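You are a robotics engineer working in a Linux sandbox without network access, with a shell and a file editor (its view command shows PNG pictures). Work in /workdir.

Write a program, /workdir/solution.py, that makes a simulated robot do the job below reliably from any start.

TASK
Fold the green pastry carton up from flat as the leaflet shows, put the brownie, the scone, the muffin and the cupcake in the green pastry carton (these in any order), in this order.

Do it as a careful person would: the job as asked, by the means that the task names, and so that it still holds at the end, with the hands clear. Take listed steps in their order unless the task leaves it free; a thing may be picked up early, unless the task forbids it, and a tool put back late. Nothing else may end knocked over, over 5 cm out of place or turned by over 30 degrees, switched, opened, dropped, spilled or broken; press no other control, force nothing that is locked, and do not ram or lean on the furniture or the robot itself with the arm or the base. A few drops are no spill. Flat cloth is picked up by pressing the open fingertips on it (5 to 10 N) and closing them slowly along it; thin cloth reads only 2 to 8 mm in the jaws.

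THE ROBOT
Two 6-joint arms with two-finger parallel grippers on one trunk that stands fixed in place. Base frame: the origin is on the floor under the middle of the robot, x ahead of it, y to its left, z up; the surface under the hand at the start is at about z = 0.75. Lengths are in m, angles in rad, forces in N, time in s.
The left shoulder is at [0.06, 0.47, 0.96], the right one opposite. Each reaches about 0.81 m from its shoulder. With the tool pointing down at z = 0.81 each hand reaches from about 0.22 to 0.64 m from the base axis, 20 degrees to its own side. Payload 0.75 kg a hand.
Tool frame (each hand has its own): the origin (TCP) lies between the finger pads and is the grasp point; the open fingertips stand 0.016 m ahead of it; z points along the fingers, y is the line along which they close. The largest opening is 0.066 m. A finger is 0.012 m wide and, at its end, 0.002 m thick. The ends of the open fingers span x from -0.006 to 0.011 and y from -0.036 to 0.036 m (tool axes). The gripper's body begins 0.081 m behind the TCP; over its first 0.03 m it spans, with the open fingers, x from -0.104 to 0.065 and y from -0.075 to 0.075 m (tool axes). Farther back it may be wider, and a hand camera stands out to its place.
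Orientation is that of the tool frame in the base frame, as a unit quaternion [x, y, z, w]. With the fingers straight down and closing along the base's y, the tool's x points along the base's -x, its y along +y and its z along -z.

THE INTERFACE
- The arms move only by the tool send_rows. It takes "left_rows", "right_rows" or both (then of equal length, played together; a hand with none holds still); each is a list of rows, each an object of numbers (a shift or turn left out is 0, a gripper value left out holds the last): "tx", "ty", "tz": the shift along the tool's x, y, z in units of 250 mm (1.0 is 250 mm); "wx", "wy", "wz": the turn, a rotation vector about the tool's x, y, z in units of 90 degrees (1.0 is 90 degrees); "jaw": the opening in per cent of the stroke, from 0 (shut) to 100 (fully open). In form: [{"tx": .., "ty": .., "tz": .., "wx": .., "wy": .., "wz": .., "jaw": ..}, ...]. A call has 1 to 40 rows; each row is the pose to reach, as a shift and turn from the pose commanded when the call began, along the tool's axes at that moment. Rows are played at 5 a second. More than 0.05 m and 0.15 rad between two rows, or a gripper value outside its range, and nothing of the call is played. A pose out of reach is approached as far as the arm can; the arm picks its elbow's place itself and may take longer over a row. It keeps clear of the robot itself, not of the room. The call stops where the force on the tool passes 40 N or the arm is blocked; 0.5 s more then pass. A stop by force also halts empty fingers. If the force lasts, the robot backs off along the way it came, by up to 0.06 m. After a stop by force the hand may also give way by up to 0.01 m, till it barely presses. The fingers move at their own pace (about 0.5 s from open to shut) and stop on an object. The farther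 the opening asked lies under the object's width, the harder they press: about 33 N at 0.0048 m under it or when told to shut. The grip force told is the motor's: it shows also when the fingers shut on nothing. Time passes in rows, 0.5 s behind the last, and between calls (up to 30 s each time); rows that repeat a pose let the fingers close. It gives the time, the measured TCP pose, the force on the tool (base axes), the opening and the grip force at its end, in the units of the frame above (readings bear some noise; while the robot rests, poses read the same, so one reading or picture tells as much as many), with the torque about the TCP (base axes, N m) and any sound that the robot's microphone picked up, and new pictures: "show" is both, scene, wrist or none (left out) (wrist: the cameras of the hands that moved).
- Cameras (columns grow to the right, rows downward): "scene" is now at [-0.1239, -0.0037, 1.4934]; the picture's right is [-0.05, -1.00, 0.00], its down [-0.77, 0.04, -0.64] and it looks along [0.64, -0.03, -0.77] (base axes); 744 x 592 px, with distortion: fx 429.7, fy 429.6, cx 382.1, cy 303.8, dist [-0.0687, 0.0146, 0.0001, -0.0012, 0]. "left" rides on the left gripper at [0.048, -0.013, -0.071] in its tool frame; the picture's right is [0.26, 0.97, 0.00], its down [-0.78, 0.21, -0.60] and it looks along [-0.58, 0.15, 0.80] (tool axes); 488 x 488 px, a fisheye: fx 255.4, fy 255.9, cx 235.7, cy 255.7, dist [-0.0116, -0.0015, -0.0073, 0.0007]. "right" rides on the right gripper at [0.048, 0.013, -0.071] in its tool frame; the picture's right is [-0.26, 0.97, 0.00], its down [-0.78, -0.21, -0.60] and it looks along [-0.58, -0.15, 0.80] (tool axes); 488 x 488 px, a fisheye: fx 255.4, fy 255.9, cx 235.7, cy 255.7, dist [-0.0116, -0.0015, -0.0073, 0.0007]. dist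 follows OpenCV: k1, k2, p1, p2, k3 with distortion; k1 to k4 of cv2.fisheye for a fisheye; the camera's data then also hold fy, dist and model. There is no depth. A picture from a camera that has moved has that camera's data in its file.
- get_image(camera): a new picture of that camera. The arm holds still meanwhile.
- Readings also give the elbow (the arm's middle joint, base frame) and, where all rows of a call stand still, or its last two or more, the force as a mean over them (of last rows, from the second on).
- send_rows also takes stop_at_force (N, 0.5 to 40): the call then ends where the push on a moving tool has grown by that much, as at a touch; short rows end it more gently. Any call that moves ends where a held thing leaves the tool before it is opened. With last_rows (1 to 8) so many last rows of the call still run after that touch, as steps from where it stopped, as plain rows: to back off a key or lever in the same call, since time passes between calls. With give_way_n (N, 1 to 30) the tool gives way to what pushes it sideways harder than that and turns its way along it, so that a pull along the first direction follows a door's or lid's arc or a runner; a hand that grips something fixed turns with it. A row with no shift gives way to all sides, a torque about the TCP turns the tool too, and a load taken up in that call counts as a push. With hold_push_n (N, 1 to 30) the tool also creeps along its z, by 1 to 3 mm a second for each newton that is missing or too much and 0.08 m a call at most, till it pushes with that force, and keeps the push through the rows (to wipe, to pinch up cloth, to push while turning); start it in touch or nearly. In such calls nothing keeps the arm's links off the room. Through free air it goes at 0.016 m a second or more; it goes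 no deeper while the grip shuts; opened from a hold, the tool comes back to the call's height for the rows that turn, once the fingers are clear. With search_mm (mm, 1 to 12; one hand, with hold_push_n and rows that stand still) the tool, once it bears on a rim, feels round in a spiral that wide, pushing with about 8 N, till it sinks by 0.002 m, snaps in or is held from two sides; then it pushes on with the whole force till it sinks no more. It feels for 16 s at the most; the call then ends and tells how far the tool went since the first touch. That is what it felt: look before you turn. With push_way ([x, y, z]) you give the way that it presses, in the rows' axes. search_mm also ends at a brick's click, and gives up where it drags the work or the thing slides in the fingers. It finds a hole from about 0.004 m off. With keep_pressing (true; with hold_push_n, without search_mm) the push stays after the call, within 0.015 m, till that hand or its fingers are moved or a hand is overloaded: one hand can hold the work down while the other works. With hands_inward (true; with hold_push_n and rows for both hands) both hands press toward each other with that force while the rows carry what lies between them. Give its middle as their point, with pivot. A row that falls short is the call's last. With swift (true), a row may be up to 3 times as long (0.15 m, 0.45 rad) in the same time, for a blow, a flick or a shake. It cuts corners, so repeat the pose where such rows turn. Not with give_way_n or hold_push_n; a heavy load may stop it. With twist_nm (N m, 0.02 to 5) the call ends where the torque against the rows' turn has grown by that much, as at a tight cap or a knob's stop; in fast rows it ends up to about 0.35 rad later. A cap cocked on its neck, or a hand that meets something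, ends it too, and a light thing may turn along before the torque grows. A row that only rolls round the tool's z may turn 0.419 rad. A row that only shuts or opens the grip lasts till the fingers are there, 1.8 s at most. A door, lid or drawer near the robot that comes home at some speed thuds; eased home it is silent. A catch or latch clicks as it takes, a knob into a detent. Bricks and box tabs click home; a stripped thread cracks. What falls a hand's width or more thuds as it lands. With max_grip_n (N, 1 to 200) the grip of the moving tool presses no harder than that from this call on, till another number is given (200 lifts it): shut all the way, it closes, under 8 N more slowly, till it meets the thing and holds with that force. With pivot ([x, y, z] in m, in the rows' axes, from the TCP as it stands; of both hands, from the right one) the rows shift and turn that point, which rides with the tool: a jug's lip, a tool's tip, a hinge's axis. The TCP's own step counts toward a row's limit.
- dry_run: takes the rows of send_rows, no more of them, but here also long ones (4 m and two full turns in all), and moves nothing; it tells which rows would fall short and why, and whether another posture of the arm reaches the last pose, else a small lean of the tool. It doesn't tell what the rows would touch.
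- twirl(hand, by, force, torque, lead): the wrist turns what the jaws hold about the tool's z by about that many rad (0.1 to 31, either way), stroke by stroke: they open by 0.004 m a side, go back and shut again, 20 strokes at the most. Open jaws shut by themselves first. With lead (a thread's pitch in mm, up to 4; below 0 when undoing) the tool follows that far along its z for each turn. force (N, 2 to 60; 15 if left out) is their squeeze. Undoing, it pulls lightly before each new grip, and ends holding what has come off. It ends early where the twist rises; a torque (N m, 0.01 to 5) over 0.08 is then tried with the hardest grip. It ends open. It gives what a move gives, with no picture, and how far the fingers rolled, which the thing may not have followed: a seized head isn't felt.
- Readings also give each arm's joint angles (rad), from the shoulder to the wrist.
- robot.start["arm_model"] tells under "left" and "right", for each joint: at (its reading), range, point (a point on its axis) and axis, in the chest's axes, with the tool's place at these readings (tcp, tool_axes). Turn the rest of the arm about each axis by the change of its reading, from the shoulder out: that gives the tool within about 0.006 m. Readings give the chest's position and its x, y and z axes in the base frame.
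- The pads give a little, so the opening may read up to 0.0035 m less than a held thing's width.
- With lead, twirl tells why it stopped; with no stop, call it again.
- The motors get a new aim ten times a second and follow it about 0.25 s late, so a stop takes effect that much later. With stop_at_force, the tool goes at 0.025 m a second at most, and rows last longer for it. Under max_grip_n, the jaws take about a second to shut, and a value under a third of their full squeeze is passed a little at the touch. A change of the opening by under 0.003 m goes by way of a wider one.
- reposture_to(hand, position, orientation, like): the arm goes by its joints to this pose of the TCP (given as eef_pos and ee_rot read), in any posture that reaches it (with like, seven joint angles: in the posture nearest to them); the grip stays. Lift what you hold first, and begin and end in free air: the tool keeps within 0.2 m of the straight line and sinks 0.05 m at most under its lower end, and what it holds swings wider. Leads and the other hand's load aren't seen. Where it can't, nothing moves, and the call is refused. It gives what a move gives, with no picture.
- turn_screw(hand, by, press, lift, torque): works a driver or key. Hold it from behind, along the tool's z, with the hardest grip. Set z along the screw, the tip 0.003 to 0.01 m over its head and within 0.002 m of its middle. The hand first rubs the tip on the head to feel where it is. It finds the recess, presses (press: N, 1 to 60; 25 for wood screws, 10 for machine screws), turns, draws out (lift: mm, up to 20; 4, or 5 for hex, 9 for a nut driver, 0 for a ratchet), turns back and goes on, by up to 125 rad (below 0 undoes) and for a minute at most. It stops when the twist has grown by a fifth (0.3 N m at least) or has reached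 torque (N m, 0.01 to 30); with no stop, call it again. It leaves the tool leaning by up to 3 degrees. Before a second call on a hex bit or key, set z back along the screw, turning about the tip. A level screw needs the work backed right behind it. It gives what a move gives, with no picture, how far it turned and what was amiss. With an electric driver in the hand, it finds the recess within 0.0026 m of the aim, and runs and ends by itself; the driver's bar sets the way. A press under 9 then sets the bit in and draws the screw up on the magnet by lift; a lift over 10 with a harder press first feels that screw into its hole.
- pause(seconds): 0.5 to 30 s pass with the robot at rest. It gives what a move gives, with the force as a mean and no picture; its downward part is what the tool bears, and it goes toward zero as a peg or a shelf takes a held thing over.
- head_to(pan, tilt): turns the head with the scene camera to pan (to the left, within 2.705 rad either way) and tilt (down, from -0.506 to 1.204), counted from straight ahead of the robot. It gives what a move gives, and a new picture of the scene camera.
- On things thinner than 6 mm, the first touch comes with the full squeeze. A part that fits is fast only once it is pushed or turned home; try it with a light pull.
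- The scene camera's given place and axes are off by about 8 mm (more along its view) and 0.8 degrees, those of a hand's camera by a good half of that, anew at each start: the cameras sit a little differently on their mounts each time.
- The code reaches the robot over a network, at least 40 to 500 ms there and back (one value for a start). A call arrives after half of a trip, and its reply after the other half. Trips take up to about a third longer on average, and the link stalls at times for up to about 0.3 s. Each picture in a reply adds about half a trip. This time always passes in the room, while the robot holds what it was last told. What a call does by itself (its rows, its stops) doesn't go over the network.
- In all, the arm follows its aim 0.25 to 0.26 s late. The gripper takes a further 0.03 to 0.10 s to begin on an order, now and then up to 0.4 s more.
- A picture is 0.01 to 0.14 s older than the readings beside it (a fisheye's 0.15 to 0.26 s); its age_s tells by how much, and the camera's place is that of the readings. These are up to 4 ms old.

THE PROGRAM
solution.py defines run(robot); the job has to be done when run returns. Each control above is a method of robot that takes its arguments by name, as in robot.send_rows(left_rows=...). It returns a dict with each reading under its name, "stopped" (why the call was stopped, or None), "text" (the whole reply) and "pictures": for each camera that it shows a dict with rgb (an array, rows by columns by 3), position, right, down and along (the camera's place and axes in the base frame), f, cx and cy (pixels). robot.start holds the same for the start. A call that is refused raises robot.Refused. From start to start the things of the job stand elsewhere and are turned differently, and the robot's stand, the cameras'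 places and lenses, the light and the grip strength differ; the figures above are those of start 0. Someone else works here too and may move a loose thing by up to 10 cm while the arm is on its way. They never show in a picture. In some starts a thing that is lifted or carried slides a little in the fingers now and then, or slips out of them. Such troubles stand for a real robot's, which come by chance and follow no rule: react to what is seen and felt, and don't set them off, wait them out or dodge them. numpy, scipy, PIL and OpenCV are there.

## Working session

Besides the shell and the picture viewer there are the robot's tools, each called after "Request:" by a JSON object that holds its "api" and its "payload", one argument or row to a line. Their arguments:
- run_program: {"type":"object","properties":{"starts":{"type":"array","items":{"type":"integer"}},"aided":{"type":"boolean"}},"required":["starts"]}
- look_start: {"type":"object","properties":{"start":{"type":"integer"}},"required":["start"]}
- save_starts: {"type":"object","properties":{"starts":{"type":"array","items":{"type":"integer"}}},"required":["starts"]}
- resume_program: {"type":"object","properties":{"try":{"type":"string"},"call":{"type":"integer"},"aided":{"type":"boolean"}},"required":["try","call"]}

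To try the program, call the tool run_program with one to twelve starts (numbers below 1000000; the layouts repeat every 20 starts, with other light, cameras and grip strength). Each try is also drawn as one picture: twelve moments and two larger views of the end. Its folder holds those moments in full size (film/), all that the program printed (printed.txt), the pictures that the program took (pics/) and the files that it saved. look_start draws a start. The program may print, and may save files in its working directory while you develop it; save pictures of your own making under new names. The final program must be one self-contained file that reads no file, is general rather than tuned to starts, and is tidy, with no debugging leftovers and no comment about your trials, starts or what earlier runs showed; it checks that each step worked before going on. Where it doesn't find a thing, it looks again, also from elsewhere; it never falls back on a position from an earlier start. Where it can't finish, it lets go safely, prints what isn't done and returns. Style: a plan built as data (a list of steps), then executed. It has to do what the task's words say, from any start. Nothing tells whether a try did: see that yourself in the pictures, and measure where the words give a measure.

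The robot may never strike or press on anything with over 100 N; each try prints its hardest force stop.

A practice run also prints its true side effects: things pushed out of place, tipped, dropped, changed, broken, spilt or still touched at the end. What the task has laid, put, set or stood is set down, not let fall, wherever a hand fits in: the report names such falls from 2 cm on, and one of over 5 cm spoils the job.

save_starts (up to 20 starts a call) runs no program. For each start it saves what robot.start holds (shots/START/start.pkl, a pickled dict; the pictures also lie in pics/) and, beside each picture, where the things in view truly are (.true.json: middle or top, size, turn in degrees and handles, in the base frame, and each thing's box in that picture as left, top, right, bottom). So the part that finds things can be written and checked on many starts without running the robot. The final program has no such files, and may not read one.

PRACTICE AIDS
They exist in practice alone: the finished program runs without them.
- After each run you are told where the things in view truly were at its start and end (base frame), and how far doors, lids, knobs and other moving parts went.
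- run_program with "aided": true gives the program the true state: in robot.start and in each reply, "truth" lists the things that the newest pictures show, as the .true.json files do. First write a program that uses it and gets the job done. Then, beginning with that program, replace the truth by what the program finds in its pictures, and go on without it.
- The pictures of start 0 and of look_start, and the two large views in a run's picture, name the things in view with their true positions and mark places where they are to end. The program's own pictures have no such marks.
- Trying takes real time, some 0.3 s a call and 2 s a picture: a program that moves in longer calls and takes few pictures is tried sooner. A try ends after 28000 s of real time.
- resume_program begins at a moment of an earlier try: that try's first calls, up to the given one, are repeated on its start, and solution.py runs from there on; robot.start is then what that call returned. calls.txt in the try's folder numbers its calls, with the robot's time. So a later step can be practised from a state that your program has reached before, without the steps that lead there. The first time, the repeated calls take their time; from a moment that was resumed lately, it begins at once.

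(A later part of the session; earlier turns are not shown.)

```bash
cd /workdir; cat src/d_vision.py src/d_wtrack.py src/c_carton.py
```

```text
# ------------------------------------------------------------ carton vision

FINGER_ZONES = [np.array([(0, 208), (165, 176), (142, 255), (88, 400), (60, 488), (0, 488)]),
                np.array([(306, 214), (328, 214), (488, 300), (488, 488), (340, 488), (330, 400), (306, 290)])]


class Cues:
    """What a picture tells about the card: how green each pixel is, how like a thin tan line, and how bright."""

    def __init__(self, picture, side=None):
        red, green, blue = np.moveaxis(cv2.GaussianBlur(picture["rgb"].astype(np.float32), (0, 0), 0.6), -1, 0)
        light = (red + green + blue) / 3
        self.green = (green - (red + blue) / 2) / (0.6 * light + 40)
        warmth = cv2.GaussianBlur((red - (green + blue) / 2) / (0.6 * light + 40) + 0.5 * np.log(red + 20), (0, 0), 0.55)
        self.tan = cv2.morphologyEx(warmth, cv2.MORPH_TOPHAT, cv2.getStructuringElement(cv2.MORPH_ELLIPSE, (7, 7)))
        self.light = np.log(light + 12)
        self.all = np.dstack([self.green, self.tan, self.light])
        clear = np.ones(light.shape, np.uint8)
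        if side:
            zones = [zone if side == "left" else zone * (-1, 1) + (471, 0) for zone in FINGER_ZONES]
            cv2.fillPoly(clear, [np.where(zone == 471, 488, zone).astype(np.int32) for zone in zones], 0)
        self.clear = clear.astype(np.float32)

    def hide_front(self, view, front):
        """Leaves out the table nearer than x = front, where the robot's own stand hides it."""
        line = [(x, y, TABLE) for x, way in ((front, 1), (front - 150, -1)) for y in range(-600, 901, 30)[::way]]
        cv2.fillPoly(self.clear, [np.round(view.project(line)).astype(np.int32)], 0)
        return self

    def hide(self, view, points):
        """Leaves out what lies behind some points."""
        cv2.fillConvexPoly(self.clear, cv2.convexHull(np.round(view.project(points)).astype(np.int32)), 0)

    def seen(self, view, pixels):
        return view.shows(pixels) & (sample(self.clear, pixels) > 0.5)


def outline_points(outline, sides, step):
    """Points along an outline's sides, the outward directions there, and the kinds of side."""
    corners = np.array(outline, float)
    points, outward, kinds = [], [], []
    for a, b, kind in zip(corners, np.roll(corners, -1, 0), sides):
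        length = np.linalg.norm(b - a)
        count = int(length / step + 0.5) if length > 3.9 else 0
        for k in (np.arange(count) + 0.5) / max(count, 1):
            points.append([*a + (b - a) * k, 0])
            outward.append([(b - a)[1] / length, (a - b)[0] / length, 0])
            kinds.append(kind)
    return np.array(points), np.array(outward), np.array(kinds)


def blank_edges():
    """Points on the top face of the flat blank, along its rim and round its slots, with outward directions."""
    quarter = [(103.2, 0), (103.2, 98.5), (102, 98.6), (99, 132), (85.5, 155.5), (68, 155.5), (63.2, 151.5),
               (63.2, 143), (59, 143), (56, 188.3), (45, 188.3), (19, 188.3), (0, 188.3)]
    points, outward, kinds = outline_points(quarter, "ccccccccc-c--", 4)
    points, outward = points[kinds == "c"], outward[kinds == "c"]
    parts = [(points * (su, sv, 1), outward * (su, sv, 1)) for su in (1, -1) for sv in (1, -1)]
    parts += [outline_points(slot, "cccc", 2)[:2] for slot in SLOTS]
    return np.concatenate([p for p, _ in parts]) + UP * CARD, np.concatenate([n for _, n in parts])


def image_normals(view, points, outward, tangent):
    """Pixels of edge points, and the unit directions across the edges in the picture."""
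    pixels = view.project(points)
    along = view.project(points + tangent) - pixels
    across = np.stack([along[..., 1], -along[..., 0]], -1)
    across /= np.linalg.norm(across, axis=-1, keepdims=True) + 1e-9
    lean = ((view.project(points + outward) - pixels) * across).sum(-1)
    return pixels, across * np.where(lean < 0, -1, 1)[..., None], np.abs(lean)


def peak_offsets(scores, offsets):
    """Where each row of scores peaks, with a slight liking for the middle, and how high."""
    rows = np.arange(len(scores))
    best = np.argmax(scores * (1 - 0.3 * np.abs(offsets) / offsets.max()), 1).clip(1, len(offsets) - 2)
    a, b, c = scores[rows, best - 1], scores[rows, best], scores[rows, best + 1]
    fine = np.clip(0.5 * (a - c) / np.minimum(a - 2 * b + c, -1e-6), -1, 1)
    return offsets[best] + fine * (offsets[1] - offsets[0]), b


def settle(residuals, state, start, spread, tolerance, rounds=3):
    """Robust Gauss-Newton steps, with a prior of the given spread about start."""
    stiffness = np.diag(1 / np.asarray(spread, float) ** 2)
    nudges = np.diag(np.asarray(spread, float) * 1e-4)
    error = residuals(state)
    slopes = np.stack([(residuals(state + nudge) - error) / nudge.sum() for nudge in nudges], 1)
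    for _ in range(rounds):
        weight = 1 / (tolerance ** 2 + error ** 2) / 4
        normal = slopes.T @ (slopes * weight[:, None]) + stiffness
        state = state - np.linalg.solve(normal, slopes.T @ (weight * error) + stiffness @ (state - start))
        error = residuals(state)
    return state, error, np.sqrt(np.diag(np.linalg.inv(normal)))


def table_map(view, image, around, half, cell, height=CARD):
    """The image laid on the table about a frame's origin: rows run along u, columns along v."""
    u, v = np.meshgrid(np.arange(-half[0], half[0] + 1, cell), np.arange(-half[1], half[1] + 1, cell), indexing="ij")
    pixels = view.project(around.to_base(np.dstack([u, v, np.full(u.shape, height)])))
    return sample(image, pixels), pixels


def find_blank(view, cues, around, reach, turns):
    """The frame in which the flat blank best covers what is green, and how well it does (up to 1)."""
    cell, half = 4, 224
    green, pixels = table_map(view, cues.green, around, (half + reach[0], half + reach[1]), cell)
    vote = (np.clip(green / 0.1 - 1.8, -1, 1) * cues.seen(view, pixels)).astype(np.float32)
    rim = np.array([(103, 98), (99, 132), (85, 155), (59, 155), (56, 188)], float)
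    rim = np.concatenate([rim, rim[::-1] * (-1, 1), -rim, rim[::-1] * (1, -1)])
    best = (-1, around)
    for yaw in turns:
        shape = np.zeros((2 * half // cell + 1,) * 2, np.uint8)
        corners = (rim @ turn(UP, yaw)[:2, :2].T + half) / cell
        cv2.fillPoly(shape, [np.round(corners[:, ::-1] * 16).astype(np.int32)], 1, shift=4)
        template = 2 * shape.astype(np.float32) - cv2.dilate(shape, np.ones((9, 9), np.uint8))
        _, score, _, (column, row) = cv2.minMaxLoc(cv2.matchTemplate(vote, template, cv2.TM_CCORR))
        found = around.moved(row * cell - reach[0], column * cell - reach[1], yaw)
        best = max(best, (score / np.abs(template).sum(), found), key=lambda pair: pair[0])
    return best[1], best[0]


def place_camera(view, cues, blank, spread=(30, 0.1), reaches=(14, 10, 6, 4, 2.5, 2)):
    """The view with its camera placed so that the blank's edges fit, and the share of them that do."""
    points, outward = blank_edges()
    points, outward = blank.to_base(points), outward @ blank.axes.T
    shift, fitted = np.zeros(6), 0.0
    for reach in reaches:
        pixels, across, _ = image_normals(view.shifted(shift), points, outward, np.cross(UP, outward))
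        offsets = np.arange(-reach - 1, reach + 1.1, 0.5)
        profile = sample(cues.green, pixels[:, None] + across[:, None] * offsets[:, None])
        found, step = peak_offsets(profile[:, :-4] - profile[:, 4:], offsets[2:-2])
        edges = pixels + across * found[:, None]
        seen = cues.seen(view, edges)
        good = seen & (step > 0.08)
        if good.sum() < 60:
            return view, 0.0
        shift, error, _ = settle(
            lambda x: ((view.shifted(x).project(points[good]) - edges[good]) * across[good]).sum(1),
            shift, np.zeros(6), np.repeat(spread, 3), max(0.4, reach / 5))
        fitted = (np.abs(error) < 1).sum() / max(seen.sum(), 150)
    return view.shifted(shift), fitted


Fit = namedtuple("Fit", "carton angles view share")
Sighting = namedtuple("Sighting", "picture joints place axes")


def sight_blank(view, cues, around):
    """The flat blank near a frame, with the camera placed against it."""
    for reach, turns in ((60, 12), (140, 36)):
        blank = find_blank(view, cues, around, (reach, reach), range(-turns, turns + 1, 3))[0]
        fit = Fit(blank, None, *place_camera(view, cues, blank))
        if fit.share > 0.5:
            break
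    return fit


def fit_arm(arm, sightings, carton):
    """Fits joint offsets, camera mount and the carton's frame to camera poses measured against the carton.

    Where the carton was moved between two pictures, it is given one frame before and one after."""
    def misfit(x, split):
        errors = []
        for index, seen in enumerate(sightings):
            frame = carton.moved(*(x[12:15] if index >= split else x[15:18]))
            view = arm.view(seen.picture, seen.joints, x[:6], x[6:12])
            errors += [(frame.from_base(view.place) - seen.place) / 0.8,
                       spin_of(frame.axes.T @ view.axes @ seen.axes.T) / (0.25 * DEG)]
        return np.concatenate(errors + [x / spread])

    spread = vec(*vec(0.7, 1, 1.2, 2.5, 2.5, 2.5) * DEG, 3, 3, 3, *[0.4 * DEG] * 3, *[60, 60, 20] * 2)
    start = np.concatenate([arm.offsets, arm.mount, np.zeros(6)])
    fit = least_squares(misfit, start, args=(0,), x_scale=spread, max_nfev=12)
    if fit.cost > 8 * len(sightings) + 15:
        fits = [least_squares(misfit, start, args=(split,), x_scale=spread, max_nfev=12)
                for split in range(1, len(sightings))]
        fit = min([fit] + [other for other in fits if other.cost < fit.cost / 2], key=lambda one: one.cost)
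    arm.offsets, arm.mount = fit.x[:6], fit.x[6:12]
    return carton.moved(*fit.x[12:15])


# ------------------------------------------------- following the carton's shape

FLOOR = np.array([(su * WALL_HINGE, sv * OUTER_HINGE, CARD) for su, sv in ((1, 1), (-1, 1), (-1, -1), (1, -1))])
HOLES = np.array([[(*corner, CARD) for corner in slot] for slot in SLOTS])
RIMS = {name: outline_points(panel.outline, panel.sides, 4) for name, panel in PANELS.items()}
LEVEL_SHADE, CUT_SHADE = 70, 255
GLOW = 0.35  # pixels by which blur spreads the green beyond the card


class Sketch:
    """A picture laid on the table about a frame. Drawings of the carton in that frame are scored against it."""

    def __init__(self, view, cues, frame, cell=1.25, half=(140, 220)):
        self.cell, self.half, self.camera = cell, vec(*half), frame.from_base(view.place)
        values, pixels = table_map(view, cues.all, frame, half, cell, 0)
        seen = cv2.erode(cues.seen(view, pixels).astype(np.float32), np.ones((3, 3)))
        self.green = np.clip(values[..., 0] / 0.1 - 1.8, -1, 1) * seen
        self.tan = (np.clip(cv2.dilate(values[..., 1], np.ones((2, 2))) / 0.25, 0, 1) - 0.4) * seen
        slope = cv2.magnitude(*np.gradient(np.ascontiguousarray(values[..., 2])))
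        self.step = (np.clip(slope / 0.09, 0, 1) - 0.4) * seen

    def place(self, points):
        """Column and row of points."""
        rise = self.camera[2] / np.maximum(self.camera[2] - points[..., 2:], 20)
        return ((self.camera[:2] + (points[..., :2] - self.camera[:2]) * rise + self.half) / self.cell)[..., ::-1]

    def faces(self, points, directions):
        """The cosine between directions and the way from points to the camera."""
        sight = self.camera - points
        return (sight * directions).sum(-1) / np.linalg.norm(sight, axis=-1)

    @staticmethod
    def shade(origin, axes):
        high = (origin + 20 * axes[..., 1])[..., 2] > 30
        return (LEVEL_SHADE + 110 * (1 - np.abs(axes[..., 2, 2])) + 50 * high).astype(int)

    def drawings(self, angles, size=None):
        """For each set of hinge angles: each panel in the shade of its slope, with the cut edges that show."""
        def fixed(points):
            return np.round(self.place(points) * 16).astype(np.int32)

        poses, parts = panel_poses(angles), {}
        for name, panel in PANELS.items():
            origin, axes = poses[name]
            corners = origin[:, None] + np.array(panel.outline) @ axes[..., :2].transpose(0, 2, 1)
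            outward = np.cross(np.roll(corners, -1, 1) - corners, axes[:, None, :, 2])
            cuts = (self.faces(corners, outward) > 0.45 * np.linalg.norm(outward, axis=-1)) & (np.array(list(panel.sides)) == "c")
            parts[name] = fixed(corners), self.shade(origin, axes).tolist(), cuts, self.faces(origin, axes[..., 2]) > 0
        ground = np.zeros(self.green.shape, np.uint8)
        cv2.fillConvexPoly(ground, fixed(FLOOR), LEVEL_SHADE, shift=4)
        cv2.fillPoly(ground, list(fixed(HOLES + np.sign(np.mean(HOLES, 1, keepdims=True) - HOLES) * 0.5)), 0, shift=4)
        for k in range(len(poses[None][0])):
            def depth(name):
                kind = name[0]
                if kind in ("wall", "outer"):
                    return (kind == "wall") if parts[name][3][k] else 3 + 3 * (kind == "outer")
                return {"ear": 2, "top": 5, "inner": 7 if kind == "inner" and parts["outer", name[1]][3][k] else 4}[kind]

            drawing = ground.copy()
            for name in sorted(PANELS, key=depth):
                corners, shade, cuts, _ = parts[name]
                cv2.fillConvexPoly(drawing, corners[k], shade[k], shift=4)
                for side in np.flatnonzero(cuts[k]):
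                    cv2.polylines(drawing, [corners[k, [side, (side + 1) % len(cuts[k])]]], False, CUT_SHADE, shift=4)
            yield drawing

    def scores(self, sets, shifts):
        """How well each set of hinge angles fits, with the carton moved by each of the shifts (in cells)."""
        evidence = np.stack([self.green, 5 * self.tan, 1.5 * self.step]).astype(np.float32)
        evidence = np.stack([np.roll(evidence, -np.asarray(shift), (1, 2)).ravel() for shift in shifts], 1)
        scores = []
        for part in np.array_split(sets, len(sets) // 24 + 1):
            masks = [(drawing > 0, drawing == CUT_SHADE,
                      cv2.morphologyEx(drawing, cv2.MORPH_GRADIENT, np.ones((2, 2), np.uint8)) > 40)
                     for drawing in self.drawings(part)]
            scores.append(np.array(masks).reshape(len(part), -1).astype(np.float32) @ evidence)
        return np.concatenate(scores)


def locate(view, cues, frame, shapes, reach, turns):
    """The frame near a given one in which the carton, in any of some shapes, best covers what is green."""
    cell, half = 2.5, vec(160, 240)
    likely = np.mean([drawing > 0 for drawing in Sketch(view, cues, frame, cell, half).drawings(shapes)], 0)
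    near = cv2.dilate((likely > 0).astype(np.uint8), np.ones((11, 11), np.uint8))
    template = ((2 * likely - 1) ** 3 * near).astype(np.float32)
    best = (-np.inf, frame)
    for yaw in turns:
        around = frame.moved(yaw=yaw)
        fit = cv2.matchTemplate(Sketch(view, cues, around, cell, half + reach).green, template, cv2.TM_CCORR)
        _, score, _, (column, row) = cv2.minMaxLoc(fit)
        best = max(best, (score, around.moved(row * cell - reach, column * cell - reach)), key=lambda pair: pair[0])
    return best[1]


def variants(angles, changes):
    """Sets of hinge angles with every combination of the values that changes gives for some hinges."""
    grid = np.meshgrid(*changes.values(), indexing="ij")
    sets = np.tile(angles, (grid[0].size, 1))
    for name, values in zip(changes, grid):
        if name[0] == "crease":
            share = np.interp(values.ravel(), (50, 75), (0, 0.52))
            sets[:, HINGE["top", name[1]]], sets[:, HINGE["inner", name[1]]] = values.ravel() * [share, 1 - share]
        else:
            sets[:, HINGE[name]] = values.ravel()
    return sets


def search_hinges(view, cues, frame, angles, known, searches, shifts=((0, 0),)):
    """Tries the hinges of each search through their values, with a slight liking for the known angles."""
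    sketch, shift = Sketch(view, cues, frame, 1.6), 0
    for changes in searches:
        sets = np.concatenate([[angles], variants(angles, changes)])
        scores = sketch.scores(sets, shifts) - np.abs(sets - known).sum(1, keepdims=True)
        best, shift = np.unravel_index(np.argmax(scores), scores.shape)
        angles = sets[best]
    return frame.moved(*np.multiply(shifts[shift], sketch.cell)), angles


def rim_points(angles):
    """Points along the rims of all panels and slots, with the outward direction and the card's normal at each."""
    poses, parts = panel_poses(angles), []
    for name, (points, outward, _) in RIMS.items():
        origin, axes = poses[name][0][0], poses[name][1][0]
        parts.append((origin + points @ axes.T, outward @ axes.T, axes[:, 2] + 0 * points))
    for slot in SLOTS:
        points, outward, _ = outline_points(slot, "pppp", 3)
        parts.append((points + UP * CARD, outward, UP + 0 * points))
    return [np.concatenate(column) for column in zip(*parts)]


def fit_edges(view, cues, frame, angles, reaches, height=0.8, lean=0.2, hinge=5):
    """Puts the carton's edges on those of the picture, and tells the share of them that then fit.

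    The last three numbers are how far the camera's height, its lean and the hinges may be off."""
    def unpack(x):
        return view.shifted(vec(0, 0, *x[3:6], 0)), frame.moved(*x[:3]), x[6:]

    state = start = np.concatenate([np.zeros(6), angles])
    spread = vec(20, 20, 8, height, lean * DEG, lean * DEG, *[hinge] * len(angles))
    fitted = 0.0
    for reach in reaches:
        camera, carton, hinges = unpack(state)
        points, outward, normal = rim_points(hinges)
        sketch, poses = Sketch(camera, cues, carton), panel_poses(hinges)
        drawing = next(sketch.drawings(hinges))
        own, cut = np.full(len(points), LEVEL_SHADE), np.zeros(len(points), bool)
        on_panels = sum(len(kinds) for _, _, kinds in RIMS.values())
        own[:on_panels] = np.concatenate([sketch.shade(*poses[name]).repeat(len(RIMS[name][2])) for name in PANELS])
        cut[:on_panels] = np.concatenate([kinds == "c" for _, _, kinds in RIMS.values()])
        spot = sketch.place(points)
        away = sketch.place(points + outward) - spot
        along = sketch.place(points + np.cross(normal, outward)) - spot
        along /= np.linalg.norm(along, axis=1, keepdims=True) + 1e-9
        away -= along * (away * along).sum(1, keepdims=True)
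        away /= np.linalg.norm(away, axis=1, keepdims=True) + 1e-9
        inside, before, on, after, outside = (
            drawing[tuple(np.clip(np.round(spot + away * k)[:, ::-1], 0, vec(*drawing.shape) - 1).astype(int).T)].astype(int)
            for k in (-2.2, -0.7, 0, 0.7, np.where(np.arange(len(spot)) < on_panels, 2.2, 1.4)[:, None]))
        cut &= (np.max([before, on, after], 0) == CUT_SHADE) & (sketch.faces(points, outward) > 0.45)
        plain = (inside == own) & (np.max([before, on, after, outside], 0) < CUT_SHADE)
        rim, fold = plain & (outside == 0), plain & (outside > 0) & (np.abs(outside - own) > 40)
        face = np.sign(((sketch.place(points + normal) - spot) * away).sum(1)) * rim * CARD / 2
        face[on_panels:] = 0

        def pixels_at(x):
            camera, carton, hinges = unpack(x)
            points, _, normal = rim_points(hinges)
            return camera.project(carton.to_base(points + normal * face[:, None]))

        across = image_normals(camera, carton.to_base(points), outward @ carton.axes.T,
                               np.cross(normal, outward) @ carton.axes.T)[1]
        pixels, offsets = pixels_at(state), np.arange(-reach - 1, reach + 1.1, 0.5)
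        green, tan, light = np.moveaxis(sample(cues.all, pixels[:, None] + across[:, None] * offsets[:, None]), -1, 0)
        strength = np.select([cut[:, None], rim[:, None]], [tan[:, 2:-2] / 0.1, (green[:, :-4] - green[:, 4:]) / 0.08],
                             np.abs(light[:, :-4] - light[:, 4:]) / 0.12)
        found, peak = peak_offsets(strength, offsets[2:-2])
        edges = pixels + across * (found - GLOW * rim)[:, None]
        seen = (cut | rim | fold) & cues.seen(camera, edges) & cues.seen(camera, pixels)
        good = seen & (peak > 1)
        if good.sum() < 40:
            return Fit(frame, angles, view, 0.0)
        trust = np.where(fold, 0.4, 1)[good]
        state, error, _ = settle(lambda x: ((pixels_at(x) - edges) * across).sum(1)[good] * trust,
                                 state, start, spread, max(0.45, reach / 5))
        fitted = (np.abs(error[~fold[good]]) < 1.2).sum() / max((seen & ~fold).sum(), 100)
    camera, carton, hinges = unpack(state)
    return Fit(carton, hinges, camera, fitted)


def follow_carton(view, cues, frame, known, side, far=False):
    """The carton's frame and hinge angles after a stroke at one side of it, and how well they fit."""
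    su, sv = side
    loose = np.full(len(known), 4.0)
    if sv:
        main = {("outer", sv): np.arange(0, 93, 5), ("crease", sv): np.arange(0, 186, 7.5)}
        loose[[HINGE["outer", sv], HINGE["inner", sv]]] = 30
        others = [{("wall", wall): np.arange(40, 104, 2.5)} for wall in (BACK, FRONT)]
        others += [{("outer", sv): np.arange(0, 93, 2)}, {("crease", sv): np.arange(0, 186, 3)}]
    else:
        main = {("wall", su): np.arange(0, 104, 2)}
        loose[HINGE["wall", su]] = 40
        others = [main]
    others += [{name: np.arange(-45, 135 if sv else 45, 3)} for name in PANELS
               if name[0] == "ear" and (name[1] == su or name[2] == sv)]
    shapes = known + loose * np.random.default_rng(0).uniform(-0.25, 1, (24, len(known)))
    reach, turn_by, slide = (140, 45, 28) if far else (50, 15, 12)
    frame = locate(view, cues, frame, shapes, reach, range(-turn_by, turn_by + 1, 3))
    frame = locate(view, cues, frame, shapes, 15, np.arange(-3, 3.1, 1.5))
    angles = known
    if sv:
        walls = {("wall", wall): np.arange(62, 99, 4) for wall in (BACK, FRONT)}
        frame, angles = search_hinges(view, cues, frame, known, known, [walls], [(k, 0) for k in range(-8, 9)])
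    shifts = [(k * su + j * sv, k * sv + j * su) for k in range(-slide, slide + 1) for j in (-2, 0, 2)]
    frame, angles = search_hinges(view, cues, frame, angles, known, [main], shifts)
    angles = search_hinges(view, cues, frame, angles, known, others)[1]
    frame, angles = fit_edges(view, cues, frame, angles, (6, 4, 3))[:2]
    angles = search_hinges(view, cues, frame, angles, known, others)[1]
    return fit_edges(view, cues, frame, angles, (4, 3, 2))


def sight_finished(view, cues, around, height=10, lean=3):
    """The finished carton near a frame, with the camera placed against it."""
    fits = []
    for reach, turns in ((15, 3), (50, 12), (140, 39)):
        frame = locate(view, cues, around, [FINISHED], reach, range(-turns, turns + 1, 3))
        frame = locate(view, cues, frame, [FINISHED], 5, np.arange(-3, 3.1, 1.5))
        fits.append(fit_edges(view, cues, frame, FINISHED, (10, 8, 6, 4, 3, 2), height, lean, hinge=1.5))
        if fits[-1].share > 0.55:
            break
    return max(fits, key=lambda fit: fit.share)

# ------------------------------------------------------------ carton model
# Carton frame: u toward the back wall, v toward the left end, z up from the table.

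CARD = 1.5
WALL_HINGE, EAR_HINGE, OUTER_HINGE = 61.0, 98.5, 100.8
WALL, OUTER, TOP, INNER = 42.2, 42.2, 4.6, 40.7
BACK, FRONT, LEFT, RIGHT = 1, -1, 1, -1

# A panel's outline runs counter-clockwise, as (along its hinge, away from it).
# Each side of it is a fold, a plain edge, or a cut edge that shows the card's tan flutes.
Panel = namedtuple("Panel", "parent origin along out outline sides")


def trapezium(root, tip, length):
    return [(-root, 0), (root, 0), (tip, length), (-tip, length)]


def carton_panels():
    panels = {}
    for su in (BACK, FRONT):
        panels["wall", su] = Panel(None, vec(su * WALL_HINGE, 0, CARD / 2), -su * EY, su * EX,
                                   trapezium(EAR_HINGE, EAR_HINGE, WALL - 0.5), "ffcf")
        for sv in (LEFT, RIGHT):
            way = -su * sv
            outline = [(-way * h, s) for h, s in ((2.2, 0), (41, 0), (38, 33.5), (24.5, 57.2), (6.8, 57.2), (1.8, 53))]
            panels["ear", su, sv] = Panel(
                ("wall", su), vec(way * EAR_HINGE, 0, 0), -way * EY, way * EX,
                outline if way < 0 else [outline[1], outline[0]] + outline[:1:-1], "fccccc")
    for sv in (LEFT, RIGHT):
        panels["outer", sv] = Panel(None, vec(0, sv * OUTER_HINGE, CARD / 2), sv * EX, sv * EY,
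                                    trapezium(61.7, 61.7, OUTER), "fpfp")
        panels["top", sv] = Panel(("outer", sv), vec(0, OUTER, 0), EX, EY, trapezium(59, 59, TOP), "fpfp")
        panels["inner", sv] = Panel(("top", sv), vec(0, TOP, 0), EX, EY, trapezium(59, 56, INNER), "fpcp")
    return panels


PANELS = carton_panels()
HINGE = {name: index for index, name in enumerate(PANELS)}
FINISHED = vec(*[89 if name[0] == "wall" else 90 for name in PANELS])
SLOTS = [[(su * a, sv * b) for a, b in ((19.5, 94.1), (19.5, 98.2), (45.2, 98.2), (45.2, 94.1))][::su * sv]
         for su in (1, -1) for sv in (1, -1)]


def panel_poses(angles):
    """Origin and axes (along, out, inner side) of each panel, for an array of sets of hinge angles."""
    angles = np.atleast_2d(angles) * DEG
    poses = {None: (np.zeros((len(angles), 3)), np.broadcast_to(np.eye(3), (len(angles), 3, 3)))}
    for (name, panel), angle in zip(PANELS.items(), angles.T):
        origin, axes = poses[panel.parent]
        c, s = np.cos(angle)[:, None], np.sin(angle)[:, None]
        own = np.stack([panel.along + 0 * c, c * panel.out + s * UP, c * UP - s * panel.out], -1)
        poses[name] = origin + axes @ panel.origin, axes @ own
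    return poses



def panel_corners(angles):
    """The corners of all panels at one set of hinge angles."""
    poses = panel_poses(angles)
    return np.concatenate([poses[name][0] + np.array(panel.outline) @ poses[name][1][0, :, :2].T
                           for name, panel in PANELS.items()])
```

```bash
cd /workdir; cat src/f_strokes.py
```

```text
# ---------------------------------------------------------- folding strokes
# One finger (A) stands on the card and holds it down while the other (B) moves the flap.

FULL_GRIP, SAFE = 200, 88


def tool_yaw(azimuth):
    """Turn of the tool, out of the two that close along an azimuth, that suits the left wrist."""
    return wrap(azimuth - 90 + 50, 180) - 50


def straddle(anchor, azimuth, yaw, width, roll, gap=None, push=0.0, share=0.0, pitch=0.0):
    """Finger A at the anchor, B a width away along the azimuth and raised by the roll.

    The push bears on A, or by share on a point toward B. The pitch leans the hand about the line between them."""
    tilt = turn(np.cross(heading(azimuth), UP), roll) @ turn(heading(azimuth), pitch)
    span = tilt @ heading(azimuth) * width
    return Way(anchor + span / 2, tilt @ turn(UP, yaw) @ DOWN, width if gap is None else gap, push,
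               anchor + span * share)


def small_steps(keys, sizes):
    """Rows along a polyline of keys, none longer than the given sizes in the first columns."""
    keys = np.array(keys, float)
    lengths = (np.abs(np.diff(keys[:, :len(sizes)], axis=0)) / sizes).max(1)
    along = np.concatenate([[0], np.cumsum(np.maximum(lengths, 1e-3))])
    stops = np.linspace(0, along[-1], max(1, int(along[-1])) + 1)[1:]
    return np.stack([np.interp(stops, along, column) for column in keys.T], 1)


def jaws_later(ways):
    """The jaws are quicker than the arm, so they are told each opening one row later."""
    return [way._replace(gap=before.gap) for way, before in zip(ways[1:] + ways[-1:], ways)]


def touch_width(gap, length, angle, roll):
    """Opening at which B touches a flap that stands at an angle, with A a gap behind its hinge."""
    x, z = gap + length * cos(angle), length * sin(angle)
    width = x * cos(roll) + z * sin(roll) - 0.105 * max(z * cos(roll) - x * sin(roll), 0)
    if angle > 84 + roll:
        width = max(width, (gap * sin(angle) + CARD / 2) / sin(angle - roll))
    return width


class Stroke:
    """A run of moves of one hand in the carton's frame. Its envelope is the ways that need the most room."""

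    def perform(self, arm, carton):
        """Returns why the stroke ended early, or None."""
        self.arm, self.carton = arm, carton
        try:
            self.run()
        except Halt as halt:
            self.let_go()
            return str(halt)
        return None

    def play(self, ways, **options):
        self.arm.follow(self.carton, ways, **options)

    def approach(self, way):
        """Comes down to a way from above."""
        high = way.place + UP * max(8, SAFE - way.place[2])
        self.arm.hurry(self.carton, way._replace(place=high), grip=FULL_GRIP)
        self.arm.move(self.carton, way.place, step=15, hold=1)

    def leave(self, ways):
        """Plays the last ways and then rises straight up."""
        last = ways[-1]
        heights = np.linspace(last.place[2], SAFE, 2 + int(max(0, SAFE - last.place[2]) / 18))[1:]
        rise = [Way(vec(*last.place[:2], z), last.axes, last.gap) for z in heights if z > last.place[2]]
        self.play(ways + rise, grip=FULL_GRIP)

    def let_go(self):
        """After a stop: opens away from the lower finger, then rises."""
        (finger, across), width = self.arm.lower_finger(self.carton), self.arm.width
        axes = self.arm.pose(self.carton)[1]
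        for steps in (((1, 5), (2, 12), (3, 20), (5, 28)), ((10, 28), (22, 28)), ((45, 28), (68, 28), (SAFE, 28))):
            gaps = [(lift, min(STROKE, width + wider)) for lift, wider in steps]
            try:
                self.play([Way(finger + across * gap / 2 + UP * lift, axes, gap) for lift, gap in gaps], grip=FULL_GRIP)
            except Halt:
                continue


@dataclass
class Lever(Stroke):
    """Raises a flap: pinches its edge against the anchor, rolls the hand, then closes to overfold it."""

    hinge: tuple
    azimuth: float
    gap: float
    length: float
    angle: float
    roll_to: float
    fold_to: float = None
    end_roll: float = None
    push: float = 16
    grip: float = 6
    spare: float = 4
    hover: float = 48
    chunk: float = 14
    pitch: float = 0

    def way(self, roll, width, gap=None, push=0.0, share=0.0, lift=0.0):
        pitch = self.pitch * max(roll, 0) / self.roll_to
        anchor = vec(*self.hinge, 0.5 + 2 * sin(max(roll, 0)) + 4 * sin(abs(pitch)) + lift)
        anchor -= heading(self.azimuth) * self.gap
        return straddle(anchor, self.azimuth, tool_yaw(self.azimuth), width, roll, gap, push, share, pitch)

    def width_at(self, angle, roll):
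        return touch_width(self.gap, self.length, angle, roll)

    def opening(self):
        return min(STROKE - 0.5, self.gap + max(0, self.length * cos(self.angle)) + self.spare + 5 * (self.angle > 80))

    def envelope(self):
        width = 35 if self.fold_to else self.width_at(self.roll_to + 8, self.roll_to)
        return [self.way(0, self.opening()), self.way(0, self.opening(), lift=SAFE),
                self.way(0.75 * self.roll_to, width + 8), self.way(self.roll_to, width)]

    def ease(self):
        self.push = max(11, self.push - 0.7 * max(0, np.linalg.norm(self.arm.force) - 26))

    def landing(self, roll, share=0.0):
        """Hovers over the anchor, and returns the ways down and into the push."""
        width = self.opening()
        self.approach(self.way(roll, width, lift=self.hover))
        return ([self.way(roll, width, lift=z) for z in np.linspace(self.hover, 0.5, 2 + int(self.hover / 9))[1:]]
                + [self.way(roll, width, None, self.push * k, share) for k in (0.3, 0.7, 1, 1)])

    def run(self):
        roll, angle, jaw, slides = np.interp(self.angle, (9, 18), (-0.3, 2)), self.angle, self.opening(), True
        if angle < 4.5:
            roll, angle, jaw, slides = self.ratchet(7, 1, self.catch_edge())
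        elif angle < 40:
            width = self.width_at(angle, roll)
            self.play(self.landing(roll) + [self.way(roll, width + 0.5, width - 7, self.push)] * 4, grip=self.grip)
            self.arm.touches(self.carton, 1.3)
            depth = self.length * sin(angle - roll) - self.gap * sin(roll)
            roll, angle, jaw, slides = self.ratchet(roll, depth, width - 7)
        else:
            self.play(self.landing(roll))
            self.arm.touches(self.carton, 1.3)
        keys = [(roll, self.arm.width, 0.7 * self.push)]
        if self.fold_to and slides:
            keys, angle = self.overfold(roll, self.arm.width, jaw, angle), self.fold_to
        self.release(keys, angle)

    def catch_edge(self):
        """Pinches the edge of a flap that lies flat and lifts it a little, till it holds. Returns the opening asked."""
        width, wide = self.width_at(0, 0) - 1.5, self.opening()
        jaw, ways = width - 5.5, self.landing(-1.5, 0.5)
        for roll, grip in ((-1.5, 0), (-0.8, 2), (-2.2, 0), (-1.2, 3)):
            ways = ways or ([self.way(r, wide, None, 9) for r in (5, 3, 1)]
                            + [self.way(roll, wide, None, self.push * k, 0.5) for k in (0.8, 1)])
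            ways += [self.way(roll, width + 2, jaw, self.push, 0.5)] * 4
            ways += [self.way(roll, width + 1, jaw, self.push, share) for share in (0.33, 0.17)]
            ways += [self.way(roll + (7 - roll) * (k / 3) ** 1.5, width, jaw, self.push) for k in range(4)]
            self.play(ways, grip=self.grip + grip)
            self.arm.touches(self.carton, 1.3)
            if self.arm.width > jaw + 1.2 and self.arm.squeeze > 1.5:
                return jaw
            ways = []
        raise Halt("the edge slips from the finger")

    def ratchet(self, roll, depth, jaw):
        """Rolls the hand with the flap's edge pinched at a depth on B.

        Returns roll, flap angle, opening asked, and whether the edge now slides along B."""
        def angle_at(r):
            return r + math.asin(np.clip((depth + self.gap * sin(r)) / self.length, -1, 1)) / DEG

        slides = False
        while roll < self.roll_to and not slides:
            self.ease()
            rolls = np.linspace(roll, min(self.roll_to, roll + self.chunk), 4)
            widths = np.array([self.width_at(angle_at(r), r) for r in rolls])
            widths += self.arm.width - widths[0]
            if widths[-1] - 5 < jaw:
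                jaw = min(jaw - 3.5, widths[-1] - 6)
            self.play([self.way(r, w, jaw, self.push + r / 10) for r, w in zip(rolls[1:], widths[1:])], grip=self.grip)
            roll, ahead = rolls[-1], widths[-1] - self.arm.width
            slides = bool(self.fold_to) and angle_at(roll) - roll > (26 if ahead > 3 else 42)
            if depth < 6 and self.arm.width < jaw + 1:
                break
        angle = angle_at(roll)
        if slides:
            angle = max(angle, min(a for a in range(20, 120) if self.width_at(a, roll) < self.arm.width or a == 119))
        return roll, angle, jaw, slides

    def overfold(self, roll, width, jaw, angle):
        """Closes B onto the flap's back. Returns the keys of the way back."""
        keys, first_roll = [(roll, width, 0, 0)], roll
        long_arm = self.gap > self.length
        for a in np.linspace(angle, self.fold_to, 25)[1:]:
            roll = min(first_roll + (a - angle) * 0.9, self.roll_to, max(first_roll, a - 42))
            if self.end_roll:
                roll = min(roll, np.interp(a, (90, 130), (self.roll_to, self.end_roll)))
            if long_arm:
                roll = min(roll, atan2(30 * sin(a) + CARD, self.gap + 30 * cos(a)))
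            width = min(width, self.width_at(a, roll))
            keys.append((roll, width, np.interp(a, (145, 160), (0, 5)) * long_arm, 0.6 * max(0, -cos(a))))
        rows = small_steps(keys, (5, 3.4))
        before = self.way(*keys[0][:2], jaw)
        for part in np.array_split(rows, max(1 + (len(rows) > 2), len(rows) // 4)):
            self.ease()
            ways = [self.way(r, w, min(jaw, w - 1), self.push - less, share) for r, w, less, share in part]
            self.play(jaws_later([before] + ways), grip=FULL_GRIP)
            before = ways[-1]
        width = self.arm.width
        return [(roll, width, 7)] + [
            (r, w, 6) for r, w, _, _ in keys[::-1] if w > width + 2 and r >= min(roll, 20)]

    def release(self, keys, angle):
        need = self.gap + self.length * max(0, cos(0.48 * (angle - 12))) + 5
        roll = max(4, min(keys[-1][0], 15, math.acos(min(1, need / STROKE)) / DEG))
        width = min(STROKE, max(need / cos(roll), keys[-1][1] + 4))
        middle = [key for key in keys[1:] if key[1] < width - 8] or [(keys[0][0], min(width, keys[0][1] + 10), 8)]
        rows = [keys[0], *small_steps(keys[:1] + middle + [(roll, width, 7)], (6, 4.5))]
        ways = jaws_later([self.way(r, w, None, push) for r, w, push in rows])
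        self.leave(ways + [self.way(roll, width, None, 3), self.way(roll, width, lift=3)])


@dataclass
class Knuckle(Lever):
    """Stands the inner wall up, then pinches its root and lifts it, so that the narrow top is creased too."""

    # B's rise and its way inward
    PATH = ((0.8, 0.7), (1.6, 1), (2.4, 1.5), (3.2, 2.2), (4, 3.2), (4.6, 4.5), (5, 6))

    def envelope(self):
        return [self.way(0, self.opening()), self.way(0, self.opening(), lift=SAFE), self.way(18, 36)]

    def reach(self):
        """How far out B stands."""
        place, axes = self.arm.pose(self.carton)
        return place @ heading(self.azimuth) + abs(axes[:, 1] @ heading(self.azimuth)) * self.arm.width / 2

    def run(self):
        self.play(self.landing(2))
        self.arm.touches(self.carton, 1.3)
        wide, near = self.opening(), self.gap + 3.5
        ways = [self.way(np.interp(width, (near, wide - 8), (0, 2)), width, None, self.push)
                for width in np.linspace(wide, near, int((wide - near) / 3.4) + 1)]
        self.play(jaws_later(ways) + ways[-1:])
        for jaw in self.gap - vec(3, 7, 11):
            self.play([self.way(0, jaw + 2, jaw, self.push)] * 4, grip=5)
            if self.arm.width > jaw + 0.8:
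                break
        root, start = self.arm.width, self.reach()
        keys = [(atan2(up, root - inward), math.hypot(up, root - inward)) for up, inward in self.PATH]
        roll, jaw = keys[-1][0], root - 9
        self.play([self.way(r, width - 2, jaw, self.push + 3) for r, width in keys], grip=12)
        for _ in range(2):
            if start - self.reach() < 5.5:
                roll, jaw = roll + 2, jaw - 3.4
                self.play([self.way(roll, self.arm.width - 4, jaw, self.push + 3)] * 2, grip=13)
        self.release([(roll, self.arm.width, 7)], 150)


class EarSweep(Stroke):
    """Swings B round the anchor, from outside an ear to well past its folded place."""

    # (inward from the long wall, outward from the ear's hinge)
    ANCHOR = (12, -37)
    PATH = ((-37, 3), (-24, 14), (-11, 21), (2, 22), (14, 18), (22, 8), (25, -4), (22, -14), (18, -20), (15, -23))
    ROLL, PUSH = 10, 16

    def __init__(self, su, sv):
        self.anchor, *path = [vec(su * (WALL_HINGE - n), sv * (EAR_HINGE + out), 0.5)
                              for n, out in (self.ANCHOR, *self.PATH)]
        spans = np.array(path) - self.anchor
        azimuths = np.unwrap(np.arctan2(spans[:, 1], spans[:, 0])) / DEG
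        self.keys = list(zip(azimuths, np.linalg.norm(spans, axis=1) / cos(self.ROLL)))
        middle = (azimuths[0] + azimuths[-1]) / 2
        self.twist = tool_yaw(middle) - middle

    def way(self, azimuth, width, push=0.0, lift=0.0):
        return straddle(self.anchor + UP * lift, azimuth, azimuth + self.twist, width, self.ROLL, None, push)

    def envelope(self):
        return [self.way(*key) for key in self.keys] + [self.way(*self.keys[0], lift=SAFE)]

    def run(self):
        first = self.keys[0]
        self.approach(self.way(*first, lift=50))
        sweep = [self.way(*key, self.PUSH) for key in small_steps(self.keys, (6, 3.4))]
        self.play([self.way(*first, lift=z) for z in (39, 27, 15, 5, 0.5)]
                  + [self.way(*first, self.PUSH * k) for k in (0.5, 1, 1)] + sweep[:len(sweep) // 2])
        self.play(sweep[len(sweep) // 2:] + sweep[-1:], grip=8)
        back = [self.way(*key, 9) for key in small_steps(self.keys[:3:-1], (8, 5))]
        self.leave(back + [self.way(*self.keys[4], 3), self.way(*self.keys[4], lift=2.5)])


@dataclass
class Drag(Stroke):
    """Slides the flat blank with both fingertips pressed on its floor."""

    target: Frame

    def way(self, place, push=0.0):
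        return straddle(place - 30 * EY, 90, 0, 60, 0, None, push, 0.5)

    def envelope(self):
        return [self.way(UP)]

    def run(self):
        shift = self.carton.from_base(self.target.origin) * 1.25
        shift *= min(1, 80 / (np.linalg.norm(shift) + 1))
        start = vec(np.clip(275 - self.carton.x, -shift[0] / 8, 38), 0, 1)
        end = start + shift
        self.approach(self.way(start + 8 * UP))
        slide = [self.way(start + shift * k, 12) for k in np.linspace(0, 1, 2 + int(np.linalg.norm(shift) / 7))]
        self.leave([self.way(start + 3 * UP), self.way(start, 6)] + slide
                   + [slide[-1], self.way(end, 6), self.way(end + 3 * UP)])


@dataclass
class Carry(Stroke):
    """Clamps a long wall, which also stands it upright, and slides the carton to a target frame."""

    target: Frame
    su: int
    angle: float

    def envelope(self):
        lean = max(0, WALL * cos(self.angle))
        return [Way(vec(self.su * (WALL_HINGE + lean / 2), 0, z), turn(UP, -90) @ DOWN, 24 + lean) for z in (24, SAFE)]

    def run(self):
        aside, axes, wide = self.envelope()[0][:3]
        clamp = vec(self.su * WALL_HINGE, 0, 24)
        self.approach(Way(aside + 28 * UP, axes, wide))
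        ways = [Way(aside + UP * z, axes, wide) for z in (18, 8, 0)]
        ways += [Way(aside + (clamp - aside) * k, axes, wide * (1 - k)) for k in (0.3, 0.6, 1, 1, 1)]
        shift, yaw = self.carton.from_base(self.target.origin), wrap(self.target.yaw - self.carton.yaw)
        for k in np.linspace(0, 1, 2 + int(max(np.linalg.norm(shift) / 12, abs(yaw) / 4))):
            ways.append(Way(turn(UP, yaw * k) @ clamp + shift * k + 0.5 * UP, turn(UP, yaw * k) @ axes, 0))
        self.play(ways + ways[-1:], grip=FULL_GRIP)
        self.leave([ways[-1]._replace(gap=gap) for gap in (12, 26, 26)])


@dataclass
class RollOver(Stroke):
    """Rolls a creased end wall over the ears and pushes its tabs home.

    Points are (outward from the wall's hinge, up). The slope is the inner wall's, downward from the level."""

    sv: int
    outer: float = 90
    crease: float = 180

    RADIUS, LATE_RADIUS, SPAN = 33, 26, 58

    def way(self, a, b_out, push=0.0, spare=0.0, roll=0.0):
        width = b_out - a[0]
        return straddle(vec(0, self.sv * (OUTER_HINGE + a[0]), a[1]), 90 * self.sv, tool_yaw(90 * self.sv),
                        width, roll, max(0, width + spare), push, 0.3)

    def on_inner_wall(self, outer, slope, radius):
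        top = outer + (180 + slope - outer) * 0.53
        out = OUTER * cos(outer) + TOP * cos(top) - radius * cos(slope) - CARD / 2 * sin(slope)
        up = OUTER * sin(outer) + TOP * sin(top) - radius * sin(slope) + CARD / 2 * (1 + cos(slope))
        return vec(out, up)

    def envelope(self):
        first, low = self.on_inner_wall(self.outer, self.outer + self.crease - 180, self.RADIUS), vec(-36, 10)
        return [self.way(first, first[0] + self.SPAN), self.way(low, low[0] + self.SPAN)]

    def play_parts(self, ways, **options):
        """Plays the ways in short calls, so that the soft arm keeps up with the jaws."""
        for first in range(0, len(ways), 4):
            self.play(ways[first:first + 4], **options)

    def run(self):
        self.hook()
        self.clamp_home()

    def hook(self):
        """A bears on the inner wall, which levers the outer wall upright, and then B closes in behind it."""
        first = self.outer + self.crease - 180
        a = self.on_inner_wall(self.outer, first, self.RADIUS)
        self.approach(self.way(a + (0, 9), a[0] + self.SPAN))
        ways = [self.way(a + (0, 4), a[0] + self.SPAN)]
        for slope in np.linspace(first, 30, 4 + int((30 - first) / 5)):
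            outer = max(np.interp(slope, (first, -5), (self.outer, self.outer + 7)),
                        np.interp(slope, (-15, -5, 1.3, 7.5, 20, 33), (40, 58, 66, 72, 80, 84)))
            a = self.on_inner_wall(outer, slope, np.interp(slope, (2, 25), (self.RADIUS, self.LATE_RADIUS)))
            ways.append(self.way(a, a[0] + self.SPAN, 1))
        for slope, b_out in ((37, 24), (44, 17), (50, 11), (56, 6), (62, 3), (67, 1.5), (72, 0.75), (72, 0.75)):
            ways.append(self.way(self.on_inner_wall(min(89, 80 + slope / 7.5), slope, self.LATE_RADIUS), b_out, 2))
        self.play_parts(jaws_later(ways))

    def clamp_home(self):
        """Squeezes both walls together, strokes the inner one down and lets go."""
        shut, outside = -TOP - CARD / 2, CARD / 2
        self.play_parts([self.way(self.on_inner_wall(90, slope, self.LATE_RADIUS), outside, 2, -12)
                         for slope in (78, 84, 90, 90, 90, 90)], grip=7)
        for grip, keys in ((9, [(16, 4), (16, 8), (16, 8), (15, 12), (15, 12), (14, 15), (13, 15), (12, 17), (11, 17)]),
                           (FULL_GRIP, [(11, 12)] * 4)):
            if "click" not in self.arm.heard:
                self.play_parts([self.way((shut, up), outside, push, -6) for up, push in keys], grip=grip)
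        for roll in (3, 6, 9):
            if "click" not in self.arm.heard:
                self.play([self.way((shut, 9), outside, 15, -9, roll)] * 2)
        self.leave([self.way((shut, 11), outside, 0, -6)]
                   + [self.way((shut - 0.7 * k, 11 + 0.3 * k), outside + 0.3 * k) for k in (4, 12, 24, 36, 50, 50)])


class Squeeze(RollOver):
    """Clamps an end that is already rolled over, to bring its tabs over their slots."""

    def envelope(self):
        return [self.way((-26, up), 14) for up in (18, SAFE)]

    def hook(self):
        self.approach(self.way((-26, 52), 14))
        self.play([self.way((-26, up), 14) for up in (42, 32, 23, 18)] + [self.way((-18, 18), 5)])


@dataclass
class Press(Stroke):
    """Presses on the top of a rolled end, whose tabs already stand in their slots, till they click."""

    sv: int

    def way(self, up, push=0.0):
        return straddle(vec(-25, self.sv * (OUTER_HINGE - TOP), up), 0, tool_yaw(0), 50, 0, None, push, 0.5)

    def envelope(self):
        return [self.way(up) for up in (42, SAFE)]

    def run(self):
        self.approach(self.way(52))
        self.play([self.way(48), self.way(45, 3), self.way(44, 8), self.way(43.5, 13), self.way(43.5, 13)])
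        for push in (18, 23):
            if "click" not in self.arm.heard:
                self.play([self.way(43.5, push)] * 3)
        self.leave([self.way(44, 4), self.way(48)])
```

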